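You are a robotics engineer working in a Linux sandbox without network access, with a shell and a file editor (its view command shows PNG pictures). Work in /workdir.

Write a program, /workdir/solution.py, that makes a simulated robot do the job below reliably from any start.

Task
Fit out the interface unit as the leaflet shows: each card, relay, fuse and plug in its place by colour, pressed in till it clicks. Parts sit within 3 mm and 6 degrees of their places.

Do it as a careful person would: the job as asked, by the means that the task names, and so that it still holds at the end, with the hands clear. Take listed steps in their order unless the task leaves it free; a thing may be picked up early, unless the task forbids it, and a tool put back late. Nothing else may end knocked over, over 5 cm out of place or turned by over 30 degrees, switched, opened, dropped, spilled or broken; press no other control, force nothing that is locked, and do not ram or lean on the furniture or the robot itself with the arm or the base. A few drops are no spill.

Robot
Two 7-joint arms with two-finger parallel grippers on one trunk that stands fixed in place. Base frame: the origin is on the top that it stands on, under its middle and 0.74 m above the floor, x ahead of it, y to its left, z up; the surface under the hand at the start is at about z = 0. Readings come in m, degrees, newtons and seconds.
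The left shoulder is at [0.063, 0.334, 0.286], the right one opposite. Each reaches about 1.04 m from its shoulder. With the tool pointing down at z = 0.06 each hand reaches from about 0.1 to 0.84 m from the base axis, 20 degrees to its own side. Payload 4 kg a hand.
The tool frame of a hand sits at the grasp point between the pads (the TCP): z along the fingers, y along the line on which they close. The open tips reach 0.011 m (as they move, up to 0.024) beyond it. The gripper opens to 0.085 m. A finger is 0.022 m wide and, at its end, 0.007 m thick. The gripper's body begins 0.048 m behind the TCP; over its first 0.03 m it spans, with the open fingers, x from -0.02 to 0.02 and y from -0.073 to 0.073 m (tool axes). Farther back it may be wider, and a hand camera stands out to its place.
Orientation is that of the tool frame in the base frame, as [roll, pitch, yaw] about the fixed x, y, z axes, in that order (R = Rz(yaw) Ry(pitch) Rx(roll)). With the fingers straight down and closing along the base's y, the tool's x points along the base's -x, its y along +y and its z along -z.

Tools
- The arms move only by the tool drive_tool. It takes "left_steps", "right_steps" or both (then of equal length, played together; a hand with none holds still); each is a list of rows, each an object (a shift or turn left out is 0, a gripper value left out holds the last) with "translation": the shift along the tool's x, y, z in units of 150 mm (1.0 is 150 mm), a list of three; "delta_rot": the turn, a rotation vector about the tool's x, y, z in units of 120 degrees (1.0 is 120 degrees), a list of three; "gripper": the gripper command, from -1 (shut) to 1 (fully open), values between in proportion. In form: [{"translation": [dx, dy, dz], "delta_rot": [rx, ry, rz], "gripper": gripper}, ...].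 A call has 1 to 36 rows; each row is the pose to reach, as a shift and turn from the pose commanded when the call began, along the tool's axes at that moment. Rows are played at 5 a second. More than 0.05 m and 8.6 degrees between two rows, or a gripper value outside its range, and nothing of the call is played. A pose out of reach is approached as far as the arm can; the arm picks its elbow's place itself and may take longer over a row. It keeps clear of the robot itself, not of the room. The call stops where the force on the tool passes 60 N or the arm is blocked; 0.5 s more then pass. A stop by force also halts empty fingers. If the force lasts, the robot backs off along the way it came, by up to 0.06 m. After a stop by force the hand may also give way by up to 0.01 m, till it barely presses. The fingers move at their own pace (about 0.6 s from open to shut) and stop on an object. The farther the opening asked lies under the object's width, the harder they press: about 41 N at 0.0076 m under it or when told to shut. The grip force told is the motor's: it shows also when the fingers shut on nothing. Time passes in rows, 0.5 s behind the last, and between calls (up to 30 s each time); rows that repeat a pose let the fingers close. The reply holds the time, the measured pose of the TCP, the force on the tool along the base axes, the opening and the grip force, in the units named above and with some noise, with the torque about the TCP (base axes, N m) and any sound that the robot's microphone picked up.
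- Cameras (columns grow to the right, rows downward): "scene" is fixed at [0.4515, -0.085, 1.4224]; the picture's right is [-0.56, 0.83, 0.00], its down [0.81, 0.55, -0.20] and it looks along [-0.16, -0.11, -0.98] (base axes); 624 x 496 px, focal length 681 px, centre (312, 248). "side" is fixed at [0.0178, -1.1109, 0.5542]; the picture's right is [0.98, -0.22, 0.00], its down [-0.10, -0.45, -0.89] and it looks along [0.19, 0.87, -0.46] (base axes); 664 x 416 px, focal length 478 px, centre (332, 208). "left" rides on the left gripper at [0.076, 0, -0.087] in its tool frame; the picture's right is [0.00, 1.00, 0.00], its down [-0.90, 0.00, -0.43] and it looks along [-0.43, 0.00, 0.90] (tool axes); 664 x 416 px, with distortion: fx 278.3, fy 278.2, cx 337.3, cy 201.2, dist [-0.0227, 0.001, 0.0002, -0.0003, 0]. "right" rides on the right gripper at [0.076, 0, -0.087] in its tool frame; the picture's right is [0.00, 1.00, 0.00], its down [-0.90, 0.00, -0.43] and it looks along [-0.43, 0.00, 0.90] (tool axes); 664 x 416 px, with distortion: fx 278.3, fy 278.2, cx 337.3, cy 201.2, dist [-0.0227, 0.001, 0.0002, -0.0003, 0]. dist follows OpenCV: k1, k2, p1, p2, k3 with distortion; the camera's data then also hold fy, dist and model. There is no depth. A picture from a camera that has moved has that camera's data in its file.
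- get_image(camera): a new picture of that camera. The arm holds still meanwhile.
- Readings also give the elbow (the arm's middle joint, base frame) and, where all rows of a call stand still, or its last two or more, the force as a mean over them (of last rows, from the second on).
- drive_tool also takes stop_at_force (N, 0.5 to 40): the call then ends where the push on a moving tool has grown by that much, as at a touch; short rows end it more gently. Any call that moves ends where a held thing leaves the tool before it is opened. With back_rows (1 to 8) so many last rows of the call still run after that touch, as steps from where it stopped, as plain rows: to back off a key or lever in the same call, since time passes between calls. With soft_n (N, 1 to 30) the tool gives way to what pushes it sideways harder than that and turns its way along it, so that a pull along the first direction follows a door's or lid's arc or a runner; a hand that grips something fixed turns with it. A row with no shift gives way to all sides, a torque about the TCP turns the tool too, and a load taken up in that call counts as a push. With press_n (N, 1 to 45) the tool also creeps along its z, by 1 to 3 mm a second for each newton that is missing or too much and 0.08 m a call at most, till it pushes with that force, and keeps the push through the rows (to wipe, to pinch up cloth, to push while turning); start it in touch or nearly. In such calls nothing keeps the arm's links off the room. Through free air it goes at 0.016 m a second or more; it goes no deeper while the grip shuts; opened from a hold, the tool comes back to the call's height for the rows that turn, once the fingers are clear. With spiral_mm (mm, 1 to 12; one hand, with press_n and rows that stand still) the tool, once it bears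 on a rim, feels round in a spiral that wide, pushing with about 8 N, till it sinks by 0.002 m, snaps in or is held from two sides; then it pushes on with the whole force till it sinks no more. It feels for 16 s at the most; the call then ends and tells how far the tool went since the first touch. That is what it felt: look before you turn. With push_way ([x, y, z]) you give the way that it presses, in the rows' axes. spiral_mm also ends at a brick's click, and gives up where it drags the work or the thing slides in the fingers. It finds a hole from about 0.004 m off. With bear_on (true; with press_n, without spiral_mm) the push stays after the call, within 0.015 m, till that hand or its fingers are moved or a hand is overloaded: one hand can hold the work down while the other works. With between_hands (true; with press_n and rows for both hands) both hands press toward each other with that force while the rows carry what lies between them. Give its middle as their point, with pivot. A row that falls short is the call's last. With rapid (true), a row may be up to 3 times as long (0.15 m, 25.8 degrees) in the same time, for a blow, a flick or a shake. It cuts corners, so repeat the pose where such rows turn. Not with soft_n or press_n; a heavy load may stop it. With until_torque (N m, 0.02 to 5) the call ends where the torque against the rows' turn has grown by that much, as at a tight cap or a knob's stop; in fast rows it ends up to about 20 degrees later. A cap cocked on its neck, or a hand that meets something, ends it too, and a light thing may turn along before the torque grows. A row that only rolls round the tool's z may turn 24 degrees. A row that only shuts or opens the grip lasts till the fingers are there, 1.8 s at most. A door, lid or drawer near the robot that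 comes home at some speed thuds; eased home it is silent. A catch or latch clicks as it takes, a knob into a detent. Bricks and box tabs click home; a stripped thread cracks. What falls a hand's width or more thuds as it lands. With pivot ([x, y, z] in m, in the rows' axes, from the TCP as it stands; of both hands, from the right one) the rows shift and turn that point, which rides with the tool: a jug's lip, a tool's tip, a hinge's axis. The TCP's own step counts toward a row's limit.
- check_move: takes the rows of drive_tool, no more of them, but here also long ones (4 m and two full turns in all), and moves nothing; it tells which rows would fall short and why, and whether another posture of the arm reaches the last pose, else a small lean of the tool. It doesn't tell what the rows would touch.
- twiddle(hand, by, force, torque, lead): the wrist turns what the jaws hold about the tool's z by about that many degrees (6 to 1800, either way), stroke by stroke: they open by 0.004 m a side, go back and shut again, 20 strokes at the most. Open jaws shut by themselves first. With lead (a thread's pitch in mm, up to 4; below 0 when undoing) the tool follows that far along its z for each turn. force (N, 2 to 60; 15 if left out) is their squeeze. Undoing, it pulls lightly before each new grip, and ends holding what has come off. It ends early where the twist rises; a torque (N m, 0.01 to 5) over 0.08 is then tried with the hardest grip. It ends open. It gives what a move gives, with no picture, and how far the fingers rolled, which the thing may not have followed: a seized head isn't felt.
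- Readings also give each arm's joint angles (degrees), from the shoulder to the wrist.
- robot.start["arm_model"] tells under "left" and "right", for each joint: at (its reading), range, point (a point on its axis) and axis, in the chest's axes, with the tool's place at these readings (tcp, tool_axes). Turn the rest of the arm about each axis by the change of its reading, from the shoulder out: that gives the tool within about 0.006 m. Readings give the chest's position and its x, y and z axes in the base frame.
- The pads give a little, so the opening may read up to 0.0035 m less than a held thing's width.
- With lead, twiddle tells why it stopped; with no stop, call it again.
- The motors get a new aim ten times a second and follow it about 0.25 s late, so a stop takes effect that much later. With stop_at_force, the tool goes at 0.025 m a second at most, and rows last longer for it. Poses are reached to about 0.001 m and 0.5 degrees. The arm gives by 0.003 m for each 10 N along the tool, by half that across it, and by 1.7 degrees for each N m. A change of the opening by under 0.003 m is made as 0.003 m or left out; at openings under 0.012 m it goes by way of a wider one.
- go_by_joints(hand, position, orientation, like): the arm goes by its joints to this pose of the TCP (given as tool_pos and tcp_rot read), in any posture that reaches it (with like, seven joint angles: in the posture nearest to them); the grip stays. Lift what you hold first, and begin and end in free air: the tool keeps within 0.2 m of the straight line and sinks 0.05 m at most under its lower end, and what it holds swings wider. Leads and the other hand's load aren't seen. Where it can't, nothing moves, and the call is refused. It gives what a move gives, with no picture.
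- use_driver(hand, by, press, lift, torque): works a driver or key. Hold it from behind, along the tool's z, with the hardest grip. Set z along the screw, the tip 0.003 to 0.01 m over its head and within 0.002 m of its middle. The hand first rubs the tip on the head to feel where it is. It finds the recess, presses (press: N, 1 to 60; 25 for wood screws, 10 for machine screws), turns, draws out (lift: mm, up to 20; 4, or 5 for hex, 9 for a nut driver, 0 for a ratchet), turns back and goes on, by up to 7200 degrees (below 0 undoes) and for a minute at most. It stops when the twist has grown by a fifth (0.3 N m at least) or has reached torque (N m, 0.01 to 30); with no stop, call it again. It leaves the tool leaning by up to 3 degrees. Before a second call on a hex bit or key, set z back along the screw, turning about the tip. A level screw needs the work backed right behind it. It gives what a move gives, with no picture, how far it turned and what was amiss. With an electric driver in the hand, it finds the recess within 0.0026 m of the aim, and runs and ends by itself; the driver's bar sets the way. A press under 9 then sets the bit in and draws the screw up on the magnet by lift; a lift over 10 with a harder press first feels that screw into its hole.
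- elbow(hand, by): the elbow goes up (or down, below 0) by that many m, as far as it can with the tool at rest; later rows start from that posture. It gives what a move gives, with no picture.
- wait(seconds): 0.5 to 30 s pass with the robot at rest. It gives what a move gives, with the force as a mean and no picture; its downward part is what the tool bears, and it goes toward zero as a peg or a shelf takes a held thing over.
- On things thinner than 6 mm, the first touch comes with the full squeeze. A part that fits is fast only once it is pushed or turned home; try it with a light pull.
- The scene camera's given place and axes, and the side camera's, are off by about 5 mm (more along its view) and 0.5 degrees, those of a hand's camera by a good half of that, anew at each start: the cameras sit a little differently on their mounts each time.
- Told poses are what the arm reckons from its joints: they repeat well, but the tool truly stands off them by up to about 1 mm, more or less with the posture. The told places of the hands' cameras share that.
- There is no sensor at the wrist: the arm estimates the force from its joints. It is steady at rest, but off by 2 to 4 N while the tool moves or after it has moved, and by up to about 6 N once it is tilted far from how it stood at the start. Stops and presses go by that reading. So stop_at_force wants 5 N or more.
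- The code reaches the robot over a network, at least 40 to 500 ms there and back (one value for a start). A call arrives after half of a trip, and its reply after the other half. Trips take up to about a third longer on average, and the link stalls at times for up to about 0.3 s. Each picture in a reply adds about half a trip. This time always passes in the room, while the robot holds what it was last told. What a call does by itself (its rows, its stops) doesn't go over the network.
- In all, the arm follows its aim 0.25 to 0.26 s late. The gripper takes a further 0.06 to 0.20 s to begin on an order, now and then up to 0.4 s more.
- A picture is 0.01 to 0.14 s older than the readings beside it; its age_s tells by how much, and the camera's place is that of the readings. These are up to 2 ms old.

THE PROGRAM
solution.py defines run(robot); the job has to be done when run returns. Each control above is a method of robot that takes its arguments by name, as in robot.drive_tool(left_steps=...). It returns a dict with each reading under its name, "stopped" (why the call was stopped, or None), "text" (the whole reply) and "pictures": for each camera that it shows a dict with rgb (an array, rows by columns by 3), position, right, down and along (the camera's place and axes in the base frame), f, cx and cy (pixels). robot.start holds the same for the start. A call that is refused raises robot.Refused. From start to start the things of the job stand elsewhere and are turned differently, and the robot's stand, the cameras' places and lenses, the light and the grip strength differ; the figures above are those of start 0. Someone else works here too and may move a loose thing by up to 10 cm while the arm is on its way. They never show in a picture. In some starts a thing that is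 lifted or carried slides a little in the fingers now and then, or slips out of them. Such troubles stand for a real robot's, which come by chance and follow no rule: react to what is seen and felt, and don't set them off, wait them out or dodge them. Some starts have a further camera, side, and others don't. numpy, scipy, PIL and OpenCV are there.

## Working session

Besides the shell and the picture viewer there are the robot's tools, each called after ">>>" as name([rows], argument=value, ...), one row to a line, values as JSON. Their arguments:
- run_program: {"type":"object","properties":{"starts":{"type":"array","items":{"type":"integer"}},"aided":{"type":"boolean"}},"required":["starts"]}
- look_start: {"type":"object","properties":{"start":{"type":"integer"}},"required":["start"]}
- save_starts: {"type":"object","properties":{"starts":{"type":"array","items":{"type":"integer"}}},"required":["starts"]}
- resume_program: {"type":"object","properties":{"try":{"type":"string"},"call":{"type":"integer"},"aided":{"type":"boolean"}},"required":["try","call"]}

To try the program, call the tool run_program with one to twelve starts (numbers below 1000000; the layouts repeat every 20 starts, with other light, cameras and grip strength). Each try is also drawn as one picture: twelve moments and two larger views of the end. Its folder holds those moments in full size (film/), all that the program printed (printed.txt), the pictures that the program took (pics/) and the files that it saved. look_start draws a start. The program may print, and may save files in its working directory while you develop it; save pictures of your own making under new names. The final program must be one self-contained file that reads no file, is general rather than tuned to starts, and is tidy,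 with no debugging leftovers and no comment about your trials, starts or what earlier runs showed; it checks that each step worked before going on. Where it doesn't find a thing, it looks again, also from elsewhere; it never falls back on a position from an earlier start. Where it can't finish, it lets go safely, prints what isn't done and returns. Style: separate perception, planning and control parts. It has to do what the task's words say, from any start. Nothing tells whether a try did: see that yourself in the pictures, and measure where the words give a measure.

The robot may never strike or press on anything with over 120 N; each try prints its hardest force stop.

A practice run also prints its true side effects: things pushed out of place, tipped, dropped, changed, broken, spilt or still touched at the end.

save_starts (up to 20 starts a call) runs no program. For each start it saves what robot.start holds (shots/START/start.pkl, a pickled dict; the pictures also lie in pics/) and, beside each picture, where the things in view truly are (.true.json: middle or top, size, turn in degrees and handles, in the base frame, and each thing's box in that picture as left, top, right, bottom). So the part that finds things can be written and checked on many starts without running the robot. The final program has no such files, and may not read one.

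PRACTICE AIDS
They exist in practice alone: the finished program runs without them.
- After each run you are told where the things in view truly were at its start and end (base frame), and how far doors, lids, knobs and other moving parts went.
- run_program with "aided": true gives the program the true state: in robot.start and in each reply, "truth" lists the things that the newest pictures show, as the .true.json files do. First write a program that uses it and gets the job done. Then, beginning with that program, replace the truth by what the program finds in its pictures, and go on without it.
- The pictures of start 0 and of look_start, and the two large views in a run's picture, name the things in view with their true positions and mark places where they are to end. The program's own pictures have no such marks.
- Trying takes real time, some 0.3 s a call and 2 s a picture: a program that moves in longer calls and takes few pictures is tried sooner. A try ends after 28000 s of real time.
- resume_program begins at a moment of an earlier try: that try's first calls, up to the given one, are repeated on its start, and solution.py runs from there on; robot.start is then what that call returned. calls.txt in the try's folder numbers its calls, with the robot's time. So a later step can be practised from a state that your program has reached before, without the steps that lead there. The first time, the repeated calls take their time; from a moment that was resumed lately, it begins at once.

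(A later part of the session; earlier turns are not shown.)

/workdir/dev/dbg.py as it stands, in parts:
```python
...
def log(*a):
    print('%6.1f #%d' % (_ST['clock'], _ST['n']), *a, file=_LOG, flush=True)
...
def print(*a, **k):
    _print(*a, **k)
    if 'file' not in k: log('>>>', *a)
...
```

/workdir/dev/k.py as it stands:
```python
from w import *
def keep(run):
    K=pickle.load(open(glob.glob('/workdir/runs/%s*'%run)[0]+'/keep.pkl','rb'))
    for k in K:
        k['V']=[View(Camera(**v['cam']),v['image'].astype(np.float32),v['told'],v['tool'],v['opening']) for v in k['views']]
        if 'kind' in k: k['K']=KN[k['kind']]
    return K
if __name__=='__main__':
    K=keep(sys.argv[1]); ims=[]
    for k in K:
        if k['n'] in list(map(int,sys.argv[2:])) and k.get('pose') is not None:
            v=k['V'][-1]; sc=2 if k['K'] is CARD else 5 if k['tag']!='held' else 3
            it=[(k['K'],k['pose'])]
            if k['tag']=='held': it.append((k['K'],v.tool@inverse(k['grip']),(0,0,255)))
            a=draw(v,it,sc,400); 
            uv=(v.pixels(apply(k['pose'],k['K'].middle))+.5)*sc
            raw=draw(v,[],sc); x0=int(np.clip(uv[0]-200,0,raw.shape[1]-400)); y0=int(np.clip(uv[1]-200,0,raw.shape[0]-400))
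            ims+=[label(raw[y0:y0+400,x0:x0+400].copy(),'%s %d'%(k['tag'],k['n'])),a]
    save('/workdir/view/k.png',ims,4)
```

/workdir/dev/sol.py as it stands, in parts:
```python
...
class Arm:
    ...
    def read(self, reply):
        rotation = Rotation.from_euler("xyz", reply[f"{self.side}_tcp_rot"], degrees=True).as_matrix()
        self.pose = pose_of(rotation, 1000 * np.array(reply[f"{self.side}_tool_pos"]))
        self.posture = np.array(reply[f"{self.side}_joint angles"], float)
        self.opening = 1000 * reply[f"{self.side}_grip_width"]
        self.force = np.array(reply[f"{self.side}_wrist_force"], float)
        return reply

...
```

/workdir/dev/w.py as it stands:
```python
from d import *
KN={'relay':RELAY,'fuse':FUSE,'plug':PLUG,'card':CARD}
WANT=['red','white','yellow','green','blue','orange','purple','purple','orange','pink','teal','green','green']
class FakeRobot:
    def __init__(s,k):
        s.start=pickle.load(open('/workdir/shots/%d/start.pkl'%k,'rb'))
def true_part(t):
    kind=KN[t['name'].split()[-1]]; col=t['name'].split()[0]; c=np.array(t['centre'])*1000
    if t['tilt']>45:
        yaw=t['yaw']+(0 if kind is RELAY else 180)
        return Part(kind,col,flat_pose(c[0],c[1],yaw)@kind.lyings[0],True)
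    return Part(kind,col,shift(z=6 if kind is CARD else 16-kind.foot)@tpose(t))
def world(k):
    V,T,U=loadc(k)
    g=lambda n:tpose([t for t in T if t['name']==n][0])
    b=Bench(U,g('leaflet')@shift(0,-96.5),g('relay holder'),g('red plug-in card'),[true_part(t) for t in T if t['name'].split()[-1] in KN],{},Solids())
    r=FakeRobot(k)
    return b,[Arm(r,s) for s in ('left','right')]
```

```bash
cd /workdir; for s in 63 64 77; do echo "--- $s"; sed -n '/== socket 9/,$p' runs/015_start$s/log.txt | grep -v -e locate -e sight -e 'holder -' | cut -c1-190; done
```

```text
--- 63
 515.6 #220 == socket 9 pink fuse loose left  cost 5.6 grip 4.6 w 30 tilt 46/40 cam-0.6 [279.6 197.9] cpu 60
 525.1 #224 refit pink fuse sup 0.75 agr 0.39 seen 1.00 moved [-0.   0.5 -0.4 -0.1 -0.   0. ] truth [ 1.  -0.9  0.2]
 525.1 #224 >>> Setback: the pink fuse is not where it was.
 587.5 #245 identify pink fuse 1 [ 135.4 -195.1] ['0.68/0.84'] [ 0.2 -0.7  0.2]
 594.6 #247 identify pink fuse 2 [ 135.4 -195.1] ['0.67/0.85'] [ 0.2 -0.6  0.2]
 598.9 #249 identify teal fuse 2 [128.1 -15.2] ['0.61/0.92'] [1.3 0.2 0.2]
 611.9 #254 identify green plug 2 [178.3  99.2] ['0.69/0.95', '0.42/0.90', '0.32/0.90'] [ 1.3 -0.7  0.5]
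 616.7 #256 identify green plug 2 [ 98.6 -93.4] ['0.65/0.90', '0.42/0.87', '0.40/0.86'] [ 0.3 -0.2  0.5]
 616.7 #256 == socket 9 pink fuse loose right  cost 5.6 grip 4.7 w 30 tilt 37/50 cam+0.8 [279.6 197.9] cpu 82
 627.6 #259 refit pink fuse sup 0.68 agr 0.78 seen 1.00 moved [ 0.1  0.3 -0.2 -0.4 -0.   0. ] truth [ 0.6 -0.8  0.3]
 642.3 #267 held pink fuse sup 0.65 agr 0.98 seen 0.78 moved [-0.7 -0.  -0.3 -0.  -0.7  0. ] truth [-0.3 -0.8 -0.5]
 642.3 #267    SLIDE true [-1.7 -0.3 -0.6] fit [-0.9 -0.  -0.3] g [-7.6 -0.   6.4]
 653.0 #271   press 36.0 [  1.6  -1.3 -15.7] F [-1.5, 0.9, 2.4] w 30.1 snap : it sank and bears again, or is held from two sides; the commanded pose is now 
 655.8 #273 == socket 10 teal fuse loose right STAGED cost 7.4 grip 2.3 w 30 tilt 3/3 cam+0.1 [ 471.2 -324.7] cpu 86
 665.9 #277 refit teal fuse sup 0.69 agr 0.94 seen 1.00 moved [ 0.  -0.9 -0.   0.3  0.  -0. ] truth [ 0.5 -0.4  0.2]
 677.4 #284 held teal fuse sup 0.67 agr 0.97 seen 0.74 moved [-3.1 -0.1  4.6  0.  -0.2  0. ] truth [-0.9  1.3  3.9]
 677.4 #284    SLIDE true [-1.4 -0.2  0.8] fit [-3.1 -0.1  4.6] g [-0.5  0.  10. ]
 683.9 #288 == socket 10 teal fuse loose left  cost 5.1 grip 4.6 w 30 tilt 52/34 cam-0.6 [279.9 157.9] cpu 87
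 696.2 #295 refit teal fuse sup 0.85 agr 0.95 seen 1.00 moved [ 0.1  0.   1.5 -0.7  0.   0. ] truth [ 0.8 -0.3  0.2]
 710.1 #303 held teal fuse sup 0.67 agr 0.80 seen 0.75 moved [-1.1 -0.1 -4.5 -0.  14.8  0. ] truth [-0.3  6.5 -2.9]
 710.1 #303    SLIDE true [-0.1  0.2  1.4] fit [ 3.5 -0.1 -4.8] g [ 5.7 -0.   8.2]
 729.3 #307   press 36.0 [ -6.1   3.9 -16.6] F [2.8, 1.9, -0.5] w 30.1 None  it sank and bears again, or is held from two sides; the commanded pose is now t
 746.6 #308   press 36.0 [-4.8  0.5 -3.1] F [-0.2, -1.6, 3.8] w 30.1 None 
 757.2 #309   press 36.0 [-2.7 -0.5 -2.3] F [3.5, -0.3, -1.8] w 30.1 None  it sank and bears again, or is held from two sides; the commanded pose is now t
 757.2 #310 held teal fuse sup 0.08 agr 0.03 seen 0.80 moved [ 4.4 -0.   5.2  0.   6.3 -0. ] truth [-2.3  6.8  9. ]
 757.2 #310    SLIDE true [-5.5  0.4  6.8] fit [ 5.8 -0.   4.8] g [8.8 2.  4.4]
 757.2 #310 >>> Setback: the teal fuse does not show in the fingers as it should.
 769.1 #315    drive_tool heard None stopped in row 14 (left hand): the force on the tool changed by as much as was asked; the commanded pose now lies on the row's line, as far 
 769.1 #315   move short [ -0.6   0.1 -12.5] ang 0.3 F [-2.  -0.9  2.6]
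 828.9 #336 identify teal fuse 1 [ 463.1 -297.8] ['0.82/0.94'] [ 0.8 -0.   0.2]
 841.7 #343 identify teal fuse 2 [ 463.1 -297.8] ['0.70/0.93'] [ 1.  -0.3  0.2]
 849.8 #347 identify green plug 1 [178.3  99.2] ['0.74/1.00', '0.46/0.93', '0.40/0.97'] [ 1.3 -0.7  0.5]
 856.2 #349 identify green plug 2 [178.3  99.2] ['0.75/0.99', '0.42/0.94', '0.40/0.96'] [ 1.3 -0.8  0.5]
 864.1 #352 identify green plug 1 [ 98.7 -96.4] ['0.76/1.00', '0.47/0.98', '0.43/0.93'] [ 0.5 -0.7  0.5]
 868.1 #354 identify green plug 2 [ 98.7 -96.4] ['0.72/1.00', '0.42/0.95', '0.40/0.92'] [ 0.5 -0.5  0.5]
 868.1 #354 == socket 10 teal fuse loose right  cost 5.9 grip 4.7 w 30 tilt 42/45 cam+0.7 [279.9 157.9] cpu 113
 877.2 #358 refit teal fuse sup 0.66 agr 0.78 seen 1.00 moved [ 0.2 -0.3  0.4  0.3 -0.  -0. ] truth [ 0.9 -0.8  0.4]
 886.2 #364   REFUSED go_by_joints it found no way there; nothing moved
 890.6 #367 held teal fuse sup 0.88 agr 1.00 seen 0.80 moved [-3.3 -0.   5.5 -0.   7.   0. ] truth [ 0.2 -3.7  3. ]
 890.6 #367    SLIDE true [-1.6  0.2  0.8] fit [-1.2  0.   5.6] g [-7.1 -0.   7. ]
 906.5 #371   press 36.0 [  2.7  -0.1 -24.3] F [0.1, -1.4, 1.5] w 30.1 None : it sank and bears again, or is held from two sides; the commanded pose is now 
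 915.4 #372   press 36.0 [ 0.7 -8.8 -9. ] F [0.0, -0.3, 3.2] w 30.1 None : it sank and bears again, or is held from two sides; the commanded pose is now 
 924.6 #373   press 36.0 [ 0.4 -0.3 -0.1] F [-0.3, 1.0, -0.1] w 30.1 None : it sank and bears again, or is held from two sides; the commanded pose is now 
 924.6 #374 held teal fuse sup 0.66 agr 1.00 seen 0.78 moved [-3.4 -0.   5.4 -0.   7.2  0. ] truth [ -0.7 -16.4  14.6]
 924.6 #374    SLIDE true [ -0.3  -0.4 -16.3] fit [-0.5  0.   5.6] g [-7.5 -0.1  6.6]
 941.9 #382   press 45.0 [  0.1   4.3 -20.6] F [-4.8, -7.8, 45.9] w 0.0 None 
 943.7 #383   move short [-0.4  3.6 25.6] ang 0.3 F [ 0.7  1.9 -3.1]
 943.7 #383 == socket 11 green plug loose left  cost 5.0 grip 4.0 w 27 tilt 44/45 cam-0.7 [280.2 117.9] cpu 116
 965.6 #389 refit green plug sup 0.72 agr 0.98 seen 1.00 moved [ 0.   0.2 -0.3  0.2  0.   0. ] truth [ 0.5 -0.8  0.5]
 981.6 #395 held green plug sup 0.84 agr 0.91 seen 0.80 moved [-3.5  0.   3.7 -0.   2.   0. ] truth [-0.3 -4.5  1.4]
 981.6 #395    SLIDE true [-0.8  0.4 -0.6] fit [-3.   0.   3.6] g [ 7.1 -0.   7.1]
 996.4 #399   press 36.0 [-0.5  0.2 -9.5] F [1.4, 1.4, -3.1] w 26.9 None  it sank and bears again, or is held from two sides; the commanded pose is now t
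1011.9 #400   press 36.0 [ 0.1 -3.7 -1.3] F [3.9, -1.3, 1.1] w 26.9 None  it sank and bears again, or is held from two sides; the commanded pose is now t
1011.9 #401 held green plug sup 0.58 agr 0.38 seen 0.80 moved [-0.2  0.  -0.3 -0.  -1.   0. ] truth [ 0.2 -4.9  0.4]
1011.9 #401    SLIDE true [ 1.4 -0.2 -4.9] fit [-0.6  0.  -0.3] g [ 8.8 -0.   4.8]
1013.4 #403 held green plug sup 0.57 agr 0.20 seen 0.80 moved [-4.8  0.  -3.2  0.  -1.3 -0. ] truth [ 0.2 -4.9 -6.4]
1013.4 #403    SLIDE true [ 2.7 -0.2 -4.6] fit [-5.3 -0.  -3.3] g [ 8.8 -0.   4.8]
1016.7 #405   move short [-0.   0.1 -2.5] ang 0.5 F [ 2.  -1.7  5.2]
1033.5 #406   press 45.0 [-3.2 -0.1  0.2] F [3.7, -3.8, 7.0] w 26.9 None 
1033.5 #407 held green plug sup 0.72 agr 0.78 seen 0.80 moved [ 5.  -0.1  2.6  0.   1.7 -0. ] truth [-0.5 -4.8  2.1]
1033.5 #407    SLIDE true [ 7.4  0.4 -2.1] fit [ 5.5 -0.1  2.8] g [7.  0.  7.1]
1035.1 #408   move short [ 0.3 -2.   2.5] ang 0.8 F [ 2.6 -0.8 -3.1]
1035.1 #409 held green plug sup 0.75 agr 0.77 seen 0.80 moved [-0.2  0.1  0.1 -0.  -0.3 -0. ] truth [ 0.2 -5.   1.3]
1035.1 #409    SLIDE true [ 2.4 -0.1 -4.4] fit [-0.2  0.1  0. ] g [7.  0.  7.1]
1050.5 #413   press 45.0 [  0.1  -0.9 -16.6] F [2.0, -0.8, -0.2] w 26.9 None  it sank and bears again, or is held from two sides; the commanded pose is now t
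1066.4 #414   press 45.0 [-0.1 -2.1  0.8] F [2.7, 0.0, 1.8] w 27.2 None  it sank and bears again, or is held from two sides; the commanded pose is now t
1066.4 #415 held green plug sup 0.61 agr 0.43 seen 0.82 moved [-6.9  0.  -0.9 -0.  -3.9  0. ] truth [ 0.1 -9.  -0.2]
1066.4 #415    SLIDE true [-3.3 -0.1 -8.6] fit [-8.2  0.  -1.1] g [8.5 0.  5.2]
1068.0 #417 held green plug sup 0.57 agr 0.17 seen 0.82 moved [-5.2  0.  -3.8  0.   0.8 -0. ] truth [ 0.  -8.8 -6.5]
1068.0 #417    SLIDE true [ 5.2  0.  -7.8] fit [-4.9  0.  -3.7] g [ 8.5 -0.   5.2]
1068.0 #417 >>> Setback: the green plug does not find its socket.
1143.2 #444 identify green plug 1 [178.3 102.2] ['0.81/0.99', '0.53/0.99', '0.41/0.94'] [ 1.2 -0.3  0.5]
1155.2 #449 identify green plug 2 [178.3 102.2] ['0.69/1.00', '0.39/0.93', '0.37/0.98'] [ 1.3 -0.5  0.5]
1162.2 #451 identify green plug 1 [101.6 -90.4] ['0.71/1.00', '0.52/0.93', '0.42/0.90'] [ 0.7 -0.7  0.5]
1174.5 #457 identify green plug 2 [101.6 -90.4] ['0.72/1.00', '0.46/0.95', '0.40/0.95'] [ 0.7 -0.5  0.5]
1174.5 #457 == socket 11 green plug loose left  cost 5.0 grip 4.1 w 27 tilt 35/54 cam+0.8 [280.2 117.9] cpu 140
1186.0 #460 refit green plug sup 0.65 agr 0.66 seen 1.00 moved [ 0.1 -0.   0.5 -0.1 -0.   0. ] truth [ 0.3 -0.2  0.6]
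1201.6 #466 held green plug sup 0.69 agr 0.78 seen 0.78 moved [ 1.2  0.1  0.7  0.  -4.1 -0. ] truth [-0.1 -0.4 -0.1]
1201.6 #466    SLIDE true [-0.2  0.  -0. ] fit [0.1 0.1 0.2] g [-8.2 -0.   5.7]
1212.8 #470   press 36.0 [ -0.7  -4.7 -11.1] F [1.8, 0.7, -2.2] w 26.9 None  it sank and bears again, or is held from two sides; the commanded pose is now t
1230.0 #471   press 36.0 [ 1.4 -4.7 -1.4] F [2.3, 0.4, -2.3] w 26.9 None  it sank and bears again, or is held from two sides; the commanded pose is now t
1230.0 #472 held green plug sup 0.71 agr 0.75 seen 0.78 moved [-3.3 -0.   5.7  0.  -1.2 -0. ] truth [ 0.6 -5.   6.1]
1230.0 #472    SLIDE true [ 1.2  0.2 -0.6] fit [-3.6 -0.   5.6] g [-9.7  0.3  2.2]
1251.5 #479   press 45.0 [ 0.9 -0.5 -7.1] F [-4.5, 5.8, 44.4] w 0.0 None 
1253.3 #480   move short [-0.1 -0.7 15.5] ang 0.2 F [0.6 0.4 1.8]
1253.3 #480 == socket 12 green plug loose left  cost 5.4 grip 4.1 w 27 tilt 39/50 cam-0.8 [280.4  77.9] cpu 142
1261.9 #484 refit green plug sup 0.75 agr 1.00 seen 1.00 moved [-0.   0.1  0.3 -0.3 -0.  -0. ] truth [ 1.  -0.7  0.5]
1276.9 #491 held green plug sup 0.75 agr 0.95 seen 0.81 moved [ 0.7  0.3  1.2 -0.1 -3.3  0.1] truth [-0.1 -1.1  0. ]
1276.9 #491    SLIDE true [0.4 0.4 0.5] fit [-0.3  0.3  1.4] g [ 7.6 -0.   6.4]
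1287.3 #495   press 36.0 [ -0.4  -2.6 -16.1] F [3.7, 0.3, -0.6] w 26.9 snap  it sank and bears again, or is held from two sides; the commanded pose is now t
1295.2 #499 >>> not done: [10, 11]
1295.2 #499 END cpu 143
--- 64
 678.3 #241 == socket 9 pink fuse loose left STAGED cost 7.9 grip 3.7 w 30 tilt 2/2 cam+0.0 [ 427.2 -205.8] cpu 61
 689.0 #244 refit pink fuse sup 0.63 agr 0.74 seen 1.00 moved [ 0.   1.2  0.8  0.2  0.  -0. ] truth [-0.5 -0.5  0.2]
 704.1 #250 held pink fuse sup 0.60 agr 0.71 seen 0.79 moved [-0.6  0.1 -0.3 -0.   1.   0. ] truth [-0.9  0.3 -0.6]
 704.1 #250    SLIDE true [-1.2  0.8  0.4] fit [-0.5  0.1 -0.1] g [-0.3  0.  10. ]
 711.1 #254 == socket 9 pink fuse loose left  cost 5.2 grip 4.6 w 30 tilt 46/40 cam-0.6 [280.1 198.4] cpu 62
 720.5 #259 refit pink fuse sup 0.66 agr 0.97 seen 1.00 moved [ 0.  -0.8  0.1  0.1 -0.  -0. ] truth [-0.8 -0.6  0.2]
 735.0 #267 held pink fuse sup 0.66 agr 0.75 seen 0.78 moved [-0.3  0.1  0.6 -0.  -1.4  0. ] truth [-0.9 -0.7  0.6]
 735.0 #267    SLIDE true [-0.6  1.  -0.4] fit [-0.8  0.1  0.5] g [ 6.4 -0.   7.6]
 744.4 #271   press 36.0 [  0.8  -2.4 -18.7] F [0.6, 0.8, 2.1] w 29.5 snap  it sank and bears again, or is held from two sides; the commanded pose is now t
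 747.4 #273 == socket 10 teal fuse  left  cost 0.7 grip 0.3 w 11 tilt 5/4 cam-0.1 [280.  158.4] cpu 66
 755.3 #276 refit teal fuse sup 0.55 agr 0.95 seen 0.96 moved [ 0.   1.6 -0.  -0.1 -0.8 -1. ] truth [-0.2 -0.5  0.1]
 764.4 #282 held teal fuse sup 0.66 agr 0.97 seen 0.61 moved [ 0.5 -0.1  0.2  0.1  0.2 -0. ] truth [ 0.3  0.1 -0.4]
 764.4 #282    SLIDE true [ 0.8 -0.2  0.6] fit [ 0.5 -0.1  0.2] g [ 0.9 -0.  10. ]
 772.6 #286   press 36.0 [  0.3   0.2 -12.1] F [0.8, 0.6, 1.4] w 10.8 snap  it sank and bears again, or is held from two sides; the commanded pose is now t
 775.6 #288 == socket 11 green plug  left  cost 0.8 grip 0.5 w 15 tilt 0/0 cam-0.0 [279.9 118.4] cpu 68
 781.6 #291 refit green plug sup 0.88 agr 0.75 seen 0.94 moved [-0.3  1.8  0.  -0.  -0.2 -0.1] truth [-0.4 -0.3  1. ]
 791.2 #297 held green plug sup 0.61 agr 0.88 seen 0.78 moved [ 0.4 -0.1 -0.   0.  -1.4 -0. ] truth [ 0.  -0.6  0.1]
 791.2 #297    SLIDE true [ 0.2  0.5 -0.1] fit [ 0.2 -0.1  0. ] g [-0. -0. 10.]
 799.5 #301   press 36.0 [  0.8  -0.3 -10.2] F [-2.2, 1.7, 0.0] w 14.8 snap  it sank and bears again, or is held from two sides; the commanded pose is now t
 802.5 #303 == socket 12 green plug loose right STAGED cost 6.0 grip 1.4 w 27 tilt 5/5 cam-0.1 [ 466.1 -284.2] cpu 72
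 819.2 #309 refit green plug sup 0.72 agr 0.96 seen 1.00 moved [-0.  -0.1 -0.5 -0.1 -0.  -0. ] truth [ 1.5 -0.8  0.5]
 831.4 #316 held green plug sup 0.68 agr 0.98 seen 0.70 moved [-4.1  0.1  5.5 -0.  -4.3  0. ] truth [ 3.2 -4.1  4.8]
 831.4 #316    SLIDE true [-0.  -0.6  0.6] fit [-4.7  0.1  5.8] g [ 0.9 -0.1 10. ]
 837.8 #320 == socket 12 green plug loose left  cost 4.2 grip 3.6 w 27 tilt 54/34 cam-0.6 [279.9  78.4] cpu 73
 850.9 #327 refit green plug sup 0.36 agr 0.86 seen 1.00 moved [ 0.  -1.3 -0.1  0.2  0.  -0. ] truth [ 1.7 -4.5  0.5]
 866.5 #335 held green plug sup 0.55 agr 0.93 seen 0.79 moved [-0.5  0.1  4.8 -0.  12.9  0. ] truth [-0.5 -1.  -0.5]
 866.5 #335    SLIDE true [3.9 0.6 4.6] fit [2.9 0.1 4.8] g [5.8 0.  8.2]
 882.4 #339   press 36.0 [  0.8 -16.8 -31.3] F [-0.9, 2.0, 0.3] w 26.8 None  it sank and bears again, or is held from two sides; the commanded pose is now t
 889.7 #340   press 36.0 [-1.9 -1.2 -7.5] F [-1.8, 1.7, 2.1] w 26.8 None  it sank and bears again, or is held from two sides; the commanded pose is now t
 907.0 #341   press 36.0 [-1.1 -5.1 -2.2] F [-0.9, 0.8, 6.9] w 26.8 None 
 907.0 #342 held green plug sup 0.46 agr 0.08 seen 0.79 moved [-6.2 -0.  -3.7  0.  -3.2 -0. ] truth [-0.1 -4.2 16.3]
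 907.0 #342    SLIDE true [-16.4   0.1 -17.8] fit [-7.3 -0.  -3.7] g [ 7.3 -0.   6.8]
 911.0 #344   move short [-2.  -2.4  2.4] ang 0.8 F [-0.4  3.  -0.8]
 922.4 #349   press 45.0 [  0.5  -0.3 -18. ] F [-6.2, 8.7, 44.0] w 0.0 None 
 924.3 #350   move short [ 1.  -0.8 17.1] ang 0.2 F [ 0.8  1.9 -1. ]
 929.8 #352 >>> not done: [12]
 929.8 #352 END cpu 74
--- 77
 486.8 #198 == socket 9 pink fuse loose right STAGED cost 7.8 grip 3.7 w 30 tilt 18/18 cam-0.3 [ 510.3 -525.9] cpu 60
 496.8 #202 refit pink fuse sup 0.65 agr 0.43 seen 1.00 moved [-0.  -0.1 -0.3 -0.2 -0.   0. ] truth [-0.7  0.6  0.2]
 506.7 #208 held pink fuse sup 0.73 agr 0.73 seen 0.90 moved [-0.7 -0.7  2.5  0.   2.5 -0.1] truth [0.1 0.2 1.1]
 506.7 #208    SLIDE true [-0.8 -1.   0.7] fit [-0.4 -0.7  1.8] g [3.1 0.  9.5]
 513.5 #212 == socket 9 pink fuse loose left  cost 5.2 grip 4.6 w 30 tilt 46/40 cam-0.6 [280.5  -2.8] cpu 61
 530.2 #219 refit pink fuse sup 0.47 agr 0.95 seen 1.00 moved [-0.  -0.6 -0.7 -0.6 -0.   0. ] truth [-1.   0.5  0.2]
 544.3 #227 held pink fuse sup 0.54 agr 0.74 seen 0.75 moved [ 0.6 -0.1  0.6  0.  -1.4  0. ] truth [-0.  -0.4  1.2]
 544.3 #227    SLIDE true [-0.3 -0.1 -0.6] fit [ 0.2 -0.1  0.6] g [6.4 0.  7.6]
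 552.4 #231   press 36.0 [ -0.6  -2.6 -17.7] F [1.3, 1.6, 2.2] w 29.6 snap  it sank and bears again, or is held from two sides; the commanded pose is now t
 555.4 #233 == socket 10 teal fuse loose left STAGED cost 9.6 grip 6.0 w 32 tilt 25/25 cam-0.4 [ 421.6 -328.3] cpu 64
 563.5 #236 refit teal fuse sup 0.50 agr 0.72 seen 1.00 moved [ 0.  -0.4 -0.8 -1.3  0.   0.1] truth [-0.3  0.6  0.3]
 575.9 #242   REFUSED go_by_joints it found no way there; nothing moved
 582.5 #245 held teal fuse sup 0.42 agr 0.88 seen 0.90 moved [-0.8 -0.4 -0.  -0.   0.1 -0. ] truth [-0.3 -0.1 -0.3]
 582.5 #245    SLIDE true [-0.4 -0.6  0.1] fit [-0.7 -0.4 -0.1] g [ 4.3 -0.5  9. ]
 589.2 #249 == socket 10 teal fuse loose left  cost 5.6 grip 4.6 w 30 tilt 52/34 cam-0.6 [280.7 -42.8] cpu 66
 602.5 #254 refit teal fuse sup 0.69 agr 0.94 seen 1.00 moved [ 0.  -0.  -0.3  1.3  0.  -0.1] truth [-0.   0.7  0.2]
 609.0 #259   REFUSED go_by_joints it found no way there; nothing moved
 609.0 #260   REFUSED go_by_joints it found no way there; nothing moved
 611.8 #262   REFUSED go_by_joints it found no way there; nothing moved
 613.4 #264   REFUSED go_by_joints it found no way there; nothing moved
 613.4 #264   NO ROUTE left [ 44.   43.   -2.2  91.4  90.4 -32.9 -58.8] [68.6 53.4  0.  66.3 12.  93.4 18.3]
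 613.4 #264 >>> Setback: there is no clear route for the teal fuse.
 687.3 #290 identify teal fuse 1 [ 422.6 -304.4] ['0.69/0.93'] [-1.2  0.8  0.2]
 691.5 #292 identify teal fuse 2 [ 422.6 -304.4] ['0.74/0.94'] [-1.2  0.7  0.2]
 696.6 #294 identify green plug 1 [ 134.3 -212.4] ['0.74/1.00', '0.47/0.95', '0.31/0.99'] [-1.   1.7  0.5]
 702.7 #296 identify green plug 2 [ 134.3 -212.4] ['0.65/0.96', '0.40/0.93', '0.39/0.92'] [-0.7  1.5  0.5]
 702.7 #296 == socket 10 teal fuse loose left  cost 6.2 grip 4.6 w 30 tilt 47/40 cam+0.6 [280.7 -42.8] cpu 91
 725.8 #303 refit teal fuse sup 0.53 agr 0.80 seen 1.00 moved [ 0.2  0.5 -0.3 -0.2  0.   0. ] truth [-0.6  0.9  0.4]
 739.7 #310 held teal fuse sup 0.78 agr 1.00 seen 0.73 moved [-4.5 -0.   4.9 -0.   5.6  0. ] truth [-0.4 -1.6  5.3]
 739.7 #310    SLIDE true [-0.7 -0.4 -0.4] fit [-2.9  0.   4.7] g [-6.4 -0.   7.7]
 758.1 #314   press 36.0 [ -0.4  -2.5 -25.5] F [2.3, -0.3, 0.8] w 29.6 snap  it sank and bears again, or is held from two sides; the commanded pose is now t
 761.0 #316 == socket 11 green plug  left  cost 0.7 grip 0.5 w 15 tilt 0/0 cam-0.0 [280.8 -82.8] cpu 94
 769.1 #319 refit green plug sup 0.78 agr 0.74 seen 0.94 moved [-0.6 -0.4  0.  -0.1  0.   0.2] truth [-0.1  0.9  1. ]
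 778.5 #325 held green plug sup 0.48 agr 0.87 seen 0.78 moved [ 0.4  0.1  0.4  0.  -0.  -0. ] truth [ 0.1 -0.1  0.2]
 778.5 #325    SLIDE true [0.5 0.2 0.1] fit [0.4 0.1 0.4] g [-0.  0. 10.]
 787.4 #329   press 36.0 [  0.3  -0.3 -10.3] F [1.2, -2.0, 1.2] w 14.8 snap  it sank and bears again, or is held from two sides; the commanded pose is now t
 790.4 #331 == socket 12 green plug loose left STAGED cost 7.0 grip 1.4 w 27 tilt 5/5 cam+0.1 [520.1 114. ] cpu 97
 796.5 #334 refit green plug sup 0.44 agr 0.94 seen 1.00 moved [ 0.  -0.3 -0.7 -0.8  0.  -0. ] truth [-0.2  1.   0.5]
 809.6 #340    go_by_joints heard thud 
 810.4 #341    go_by_joints heard None stopped (left hand): the held thing left the tool; the commanded pose is now the measured one
 810.4 #341 >>> Setback: the left arm was stopped on its way: stopped (left hand): the held thing left the tool; the commanded pose is now the measured one.
 873.1 #364 identify green plug 1 [520.1 131. ] ['0.67/1.00', '0.35/0.95', '0.31/0.99'] [-0.2  0.4  0.5]
 882.3 #367 identify green plug 2 [520.1 131. ] ['0.67/1.00', '0.31/0.99', '0.31/0.95'] [-0.3  0.3  0.5]
 882.3 #367 == socket 12 green plug loose left  cost 5.2 grip 3.6 w 27 tilt 54/34 cam-0.6 [ 281.  -122.8] cpu 116
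 892.5 #370 refit green plug sup 0.43 agr 0.98 seen 1.00 moved [ 0.   0.6 -0.6  0.9 -0.  -0. ] truth [0.  0.8 0.5]
 907.7 #377 held green plug sup 0.48 agr 0.86 seen 0.78 moved [-0.2 -0.   1.3  0.   9.7 -0. ] truth [-0.2  1.4  2.8]
 907.7 #377    SLIDE true [-0.4  0.2 -0.2] fit [ 2.3 -0.   1.3] g [ 5.7 -0.   8.2]
 909.8 #378   move short [ 0.5 -1.5 -7. ] ang 1.9 F [3.2 0.  1. ]
 911.1 #379   move short [ 0.8 -1.7 -9.1] ang 1.3 F [ 3.2 -0.7  0.2]
 929.2 #380   press 36.0 [  0.   -3.6 -15.9] F [1.6, 0.9, 7.1] w 26.9 None 
 946.0 #381   press 36.0 [0.  0.2 0. ] F [2.6, -0.4, 11.2] w 26.9 None 
 946.0 #382 held green plug sup 0.58 agr 0.47 seen 0.80 moved [-6.2 -0.1  1.   0.   0.2 -0. ] truth [ 0.6 -4.8 -0.5]
 946.0 #382    SLIDE true [-2.3 -0.6 -2. ] fit [-6.2 -0.1  1. ] g [6.9 0.1 7.3]
 947.5 #383   move short [-0.8 -0.2 24.2] ang 0.6 F [ 0.8  5.2 -0.3]
 947.5 #384 held green plug sup 0.55 agr 0.49 seen 0.81 moved [-5.   0.   4.2 -0.  -0.   0. ] truth [  0.1 -11.3  -0.1]
 947.5 #384    SLIDE true [ 3.4  0.2 -3.4] fit [-5.   0.   4.2] g [6.8 0.  7.3]
 948.9 #385   move short [-0.7 -6.6  8.7] ang 3.0 F [4.  2.2 0.7]
 949.8 #386   move short [-0.4 -7.2 -2.6] ang 2.8 F [1.8 1.8 1.4]
 967.1 #387   press 45.0 [-0.9  4.2 -5. ] F [2.7, 0.6, 9.0] w 27.3 None 
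 982.1 #388   press 45.0 [ 0.3 -0.8 -0.3] F [1.7, 2.4, 12.2] w 27.3 None 
 982.1 #389 held green plug sup 0.52 agr 0.52 seen 0.82 moved [-0.2 -0.  -0.2  0.  -0.7 -0. ] truth [  0.2 -11.4  -1. ]
 982.1 #389    SLIDE true [ 8.5  0.2 -7.4] fit [-0.5 -0.  -0.3] g [ 6.9 -0.   7.3]
 983.6 #390   move short [ 0.1 -0.2 24.8] ang 0.4 F [ 0.   7.1 -0.6]
 983.6 #391 held green plug sup 0.54 agr 0.55 seen 0.78 moved [ 0.4 -0.  -3.8  0.   8.2 -0. ] truth [ 0.1 -7.3 -0.4]
 983.6 #391    SLIDE true [ 9.1  0.1 -7.1] fit [ 3.5 -0.1 -2.5] g [6.8 0.  7.3]
 985.1 #392   move short [ 0.  -8.8 10.4] ang 9.7 F [ 1.7  5.4 -0.4]
 986.0 #393   move short [ 0.  -8.8 -1.6] ang 9.6 F [ 1.5  5.6 -0.3]
 995.6 #394   press 45.0 [-2.4 -0.7 -8.4] F [2.7, 2.8, 0.8] w 26.9 None  it sank and bears again, or is held from two sides; the commanded pose is now t
1008.3 #395   press 45.0 [0.  0.  0.3] F [2.6, 2.3, 2.3] w 26.9 None 
1008.3 #396 held green plug sup 0.51 agr 0.34 seen 0.80 moved [-3.5  0.   1.4  0.  -0.6 -0. ] truth [-0.5 -9.8  2.6]
1008.3 #396    SLIDE true [ 1.4  0.4 -7.4] fit [-3.6  0.   1.4] g [7.1 0.6 7.1]
1011.0 #398   move short [ 0.  0. 70.] ang 0.0 F [2.1 2.6 0.8]
1021.2 #402    drive_tool heard None stopped in row 10 (left hand): the force on the tool changed by as much as was asked; the commanded pose now lies on the row's line, as far 
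1021.2 #402   move short [-0.7 -0.  -7.5] ang 0.3 F [2.6 2.7 1.8]
1023.9 #403   press 45.0 [ 0.3 -2.2 -1. ] F [-3.9, 9.1, 44.3] w 0.0 None 
1025.7 #404   move short [ 1.  -1.7 23.5] ang 0.4 F [2.2 0.2 0. ]
1030.7 #406 >>> not done: [12]
1030.7 #406 END cpu 119
```

```bash
cd /workdir; cat > dev/slides.py <<'E'
import sys,glob,re,numpy as np
for f in sorted(sum([glob.glob('/workdir/runs/%s*/log.txt'%a) for a in sys.argv[1:]],[])):
    L=open(f).read().splitlines(); o=[]; first=False
    for i,l in enumerate(L):
        if ' refit ' in l: first=True; rf=l
        if 'SLIDE' in l and first:
            first=False
            v=[np.array(x.split(),float) for x in re.findall(r'\[([^\]]*)\]',l)]
            e=np.array(re.findall(r'\[([^\]]*)\]',rf)[-1].split(),float) if 'truth [' in rf else np.zeros(3)
            if np.hypot(v[0][0],v[0][2])>1.9 or np.linalg.norm(v[1]-v[0])>2.5: o.append('  %s %s true %s fit %s g %s pickerr %s'%(l.split()[1],' '.join(rf.split()[3:5]),v[0],v[1],v[2],e))
    print(f.split('/')[-2]); print('\n'.join(o))
E
python3 dev/slides.py 015; grep -h -E "press " runs/015_start6[178]/log.txt | cut -c8-80 | awk '{printf "%s | ", $0} NR%2==0 {print ""}'; grep -h -E "REFUSED|move short|heard" runs/015_start6[178]/log.txt | cut -c1-150
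```

```text
015_start61
  #94 white card true [ 1.2 -0.5  4.8] fit [-0.1  0.1  7.1] g [-0. -0. 10.] pickerr [ 0.3 -0.3  0.9]
  #109 yellow card true [ 0.5 -1.2 -0.8] fit [-0.6  0.2  1. ] g [-3.4  0.   9.4] pickerr [-0.3 -0.1  0.9]
  #142 blue card true [ 1.1  0.2 -0.2] fit [-0.2  0.6  1.9] g [-1.8  0.   9.8] pickerr [ 0.5 -0.1  0.9]
  #166 orange relay true [-2.6 -0.9 -0.1] fit [-2.6  0.3  3.7] g [-7.1  0.   7.1] pickerr [-1.5  0.1  0.6]
  #182 purple relay true [ 0.5 -0.3  0.5] fit [-2.  -0.2  4.6] g [ 0.  0. 10.] pickerr [-1.1  0.3  0. ]
  #229 pink fuse true [-1.  -0.2  1.4] fit [-3.2 -0.3  2.7] g [ 5.5 -0.   8.4] pickerr [-0.1 -0.2  0.1]
  #249 pink fuse true [0.5 0.3 0.3] fit [ 2.  -0.  -1.8] g [ 6.4 -0.   7.7] pickerr [-0.5 -0.1  0.2]
015_start63
  #153 orange relay true [-0.2  0.6 -0. ] fit [-3.6  0.   4.4] g [ 0. -0. 10.] pickerr [0.4 0.8 0. ]
  #167 purple relay true [0.1 0.4 0.8] fit [-3.   0.2  6.2] g [-0.  0. 10.] pickerr [ 0.8 -0.4  0. ]
  #284 teal fuse true [-1.4 -0.2  0.8] fit [-3.1 -0.1  4.6] g [-0.5  0.  10. ] pickerr [ 0.5 -0.4  0.2]
  #303 teal fuse true [-0.1  0.2  1.4] fit [ 3.5 -0.1 -4.8] g [ 5.7 -0.   8.2] pickerr [ 0.8 -0.3  0.2]
  #367 teal fuse true [-1.6  0.2  0.8] fit [-1.2  0.   5.6] g [-7.1 -0.   7. ] pickerr [ 0.9 -0.8  0.4]
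  #395 green plug true [-0.8  0.4 -0.6] fit [-3.   0.   3.6] g [ 7.1 -0.   7.1] pickerr [ 0.5 -0.8  0.5]
015_start64
  #113 white card true [-1.4  1.1 -0.8] fit [-3.1  0.5  2.4] g [ 0.  0. 10.] pickerr [0.4 1.  0.8]
  #163 blue card true [-0.9 -0.1 -1. ] fit [-0.7  0.1  1.5] g [-0. -0. 10.] pickerr [ 0.4 -0.8  0.9]
  #316 green plug true [-0.  -0.6  0.6] fit [-4.7  0.1  5.8] g [ 0.9 -0.1 10. ] pickerr [ 1.5 -0.8  0.5]
  #335 green plug true [3.9 0.6 4.6] fit [2.9 0.1 4.8] g [5.8 0.  8.2] pickerr [ 1.7 -4.5  0.5]
015_start67
  #230 pink fuse true [-1.5 -0.5 -0.2] fit [-4.4 -0.1  4.5] g [ 0.5  0.  10. ] pickerr [-1.3  1.3  0.2]
  #243 pink fuse true [-1.5 -0.8  1.8] fit [-4.2 -0.   5.8] g [-7.7 -0.   6.4] pickerr [-1.2  0.3  0.3]
  #259 teal fuse true [-2.3  0.3  0.8] fit [0.1 0.3 0.1] g [3.4 0.  9.4] pickerr [-2.1  0.2  0.1]
015_start68
  #125 green card true [-0.8  1.3 -0.8] fit [-0.8  1.2  2. ] g [-0. -0. 10.] pickerr [ 0.9 -1.8  0.9]
  #170 purple relay true [0.6 0.1 0.8] fit [-2.1 -0.   6.5] g [ 0. -0. 10.] pickerr [-0.6 -0.3  0.1]
  #216 pink fuse true [-0.1 -0.  -0.5] fit [ 2.3  0.1 -3.7] g [ 0.5 -0.  10. ] pickerr [-0.7 -0.5  0.2]
  #231 pink fuse true [-0.8  0.3  1.9] fit [-1.5 -0.   4.5] g [-7.6  0.   6.5] pickerr [-0.5 -1.9  0.3]
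  #249 teal fuse true [-0.5  0.2  0.2] fit [-2.4 -0.   4.7] g [-7.1 -0.   7. ] pickerr [ 0.  -0.4  0.3]
015_start77
  #86 white card true [-1.5 -1.2  3.6] fit [-2.5  0.1  5.4] g [-0. -0. 10.] pickerr [-2.2  0.7  0.9]
  #135 blue card true [ 0.6 -0.9 -0.8] fit [-0.9  0.3  1.3] g [-2.6 -0.   9.7] pickerr [-2.3 -0.   1. ]
  #149 orange relay true [-1.5 -0.5 -0.2] fit [-2.1 -0.1  3. ] g [ 0. -0. 10.] pickerr [-0.5  0.2  0. ]
  #163 purple relay true [-0.1 -0.2  0.7] fit [ 2.  -0.3 -1.7] g [-0.  0. 10.] pickerr [-1.5 -0.3  0. ]
  #177 purple relay true [ 1.8 -0.3  6.7] fit [2.7 0.4 1.9] g [ 0. -0. 10.] pickerr [-0.4  0.5  0. ]
  #310 teal fuse true [-0.7 -0.4 -0.4] fit [-2.9  0.   4.7] g [-6.4 -0.   7.7] pickerr [-0.6  0.9  0.4]
  #377 green plug true [-0.4  0.2 -0.2] fit [ 2.3 -0.   1.3] g [ 5.7 -0.   8.2] pickerr [0.  0.8 0.5]
#82   press 36.0 [  0.4   0.2 -11.3] F [1.1, 1.5, -1.5] w 30.0 snap : it  | #98   press 36.0 [  0.4   0.1 -14.3] F [0.1, 1.7, 0.7] w 30.0 snap : it s | 
#113   press 36.0 [ -0.7   0.3 -12.3] F [1.2, 0.3, 1.3] w 30.0 snap : it  | #129   press 36.0 [  0.3   0.7 -11.8] F [0.3, 3.0, 0.3] w 30.0 snap : it  | 
#146   press 36.0 [  0.6   0.  -13.3] F [0.5, 2.8, -1.2] w 30.0 snap : it | #170   press 36.0 [ -0.3  -0.5 -12.9] F [1.1, 3.2, 0.2] w 28.1 snap : it  | 
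#186   press 36.0 [  0.4   3.3 -13.5] F [0.8, 1.8, 3.0] w 28.1 snap : it  | #200   press 36.0 [  0.3  -1.  -10.1] F [1.4, 2.9, 1.3] w 28.1 snap : it  | 
#216   press 36.0 [ -0.2  -1.2 -10.5] F [1.1, 5.3, 2.7] w 28.1 snap : it  | #253   press 36.0 [ -0.6  -4.3 -16.7] F [-2.2, 0.0, 2.4] w 29.7 snap  it  | 
#268   press 36.0 [ -1.   -1.1 -12.4] F [-2.0, -1.6, 2.5] w 10.9 snap  it | #283   press 36.0 [ 0.2  0.4 -9.8] F [-1.3, 0.8, 2.4] w 14.9 snap  it san | 
#300   press 36.0 [  0.5  -1.6 -11.7] F [-1.2, 1.1, 2.8] w 26.7 snap  it  | #75   press 36.0 [  0.    1.2 -11.5] F [-0.1, -1.1, 1.2] w 30.0 snap : it | 
#91   press 36.0 [  0.3   1.6 -11.8] F [-1.4, -0.6, 1.7] w 30.0 snap : it | #106   press 36.0 [ -0.5   0.4 -12.2] F [-0.7, 0.8, 3.8] w 30.0 snap : it | 
#122   press 36.0 [ -0.3   1.4 -11.6] F [-0.7, -0.8, 0.4] w 30.0 snap : i | #137   press 36.0 [  0.1   1.2 -12.1] F [-1.4, -0.7, 1.1] w 30.0 snap : i | 
#153   press 36.0 [-0.5 -0.7 -8.4] F [-0.7, -0.1, 2.6] w 28.0 snap : it s | #168   press 36.0 [ -0.2   0.6 -10.1] F [-0.4, 1.1, 1.7] w 28.0 snap : it | 
#185   press 36.0 [  0.   -1.2 -10.6] F [4.8, -0.5, 0.7] w 28.0 snap : it | #219   press 36.0 [ -0.6   0.  -11. ] F [1.8, 0.5, 0.7] w 28.0 snap : it  | 
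#247   press 36.0 [ -1.   -0.4 -22.7] F [3.3, -0.6, -0.5] w 30.0 snap : i | #263   press 36.0 [  0.6   0.2 -11. ] F [-0.7, -0.5, 2.2] w 10.8 snap : i | 
#278   press 36.0 [  0.2   0.5 -10.2] F [-0.4, -0.5, 1.5] w 14.8 snap : i | #292   press 36.0 [ 1.7  1.7 -9. ] F [-1.6, 0.7, 3.1] w 14.8 snap : it sa | 
#82   press 36.0 [  0.3   1.2 -11. ] F [0.1, -1.6, 0.4] w 30.0 snap : it  | #98   press 36.0 [ -0.4   0.7 -74.3] F [1.2, -0.6, 9.7] w 30.0 None  | 
#99   press 36.0 [ 0.7  0.8 -5. ] F [1.9, -1.3, -0.7] w 30.0 snap : it sa | #114   press 36.0 [  0.1   1.1 -11.8] F [-0.6, -0.4, 0.3] w 30.0 snap : i | 
#129   press 36.0 [  0.8  -0.3 -13.5] F [1.2, -2.7, 0.4] w 30.0 snap : it | #144   press 36.0 [  0.7   1.3 -13.2] F [1.2, 0.4, 1.1] w 30.0 snap : it  | 
#160   press 36.0 [ -0.5  -0.1 -10.3] F [0.0, 0.4, 2.0] w 28.1 snap : it  | #174   press 36.0 [ -0.5   4.  -14. ] F [-0.8, -3.0, 0.8] w 28.1 snap : i | 
#188   press 36.0 [  0.3  -0.5 -10.6] F [0.2, 0.5, 1.4] w 28.1 snap : it  | #204   press 36.0 [  0.3  -1.6 -10.6] F [-0.2, -1.8, 1.0] w 28.1 snap : i | 
#235   press 36.0 [ -0.8  -1.5 -20.4] F [1.9, -3.6, 2.6] w 30.0 snap : it | #253   press 36.0 [ -0.2  -0.8 -22.8] F [3.4, 0.2, 2.0] w 30.0 snap : it  | 
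#269   press 36.0 [  0.8  -0.4 -10.1] F [-0.3, 0.7, 2.0] w 14.9 snap : it | #285   press 36.0 [  0.   -0.3 -14.6] F [1.1, -0.2, 0.1] w 26.9 snap : it | 
 402.7 #160   REFUSED go_by_joints it found no way there; nothing moved
 402.7 #161   REFUSED go_by_joints it found no way there; nothing moved
 442.4 #178   REFUSED go_by_joints it found no way there; nothing moved
 491.3 #200   move short [-0.3  0.1 -2.8] ang 0.2 F [-1.  -2.5  4.6]
 494.5 #202   move short [1.1 0.  2.9] ang 0.1 F [-0.9 -0.6 -2.2]
 251.6 #97    drive_tool heard None stopped in row 4 (right hand): the force on the tool changed by as much as was asked; the commanded pose now lies 
 251.6 #97   move short [  0.5  -0.  -67.9] ang 0.3 F [ 2.8 -1.  -0.5]
 566.0 #218   move short [-0.2  0.2 -4.2] ang 0.3 F [1.5 1.3 8.6]
 569.2 #220   move short [ 0.7 -0.2  3.7] ang 0.1 F [ 0.   1.3 -0.4]
 618.4 #246   REFUSED go_by_joints it found no way there; nothing moved
```

```bash
cd /workdir; python3 dev/k.py 015_start63 167 284 303 395; cp view/k.png view/k1.png; python3 dev/k.py 015_start77 177 377 310 86
```

```text
(no output)
```

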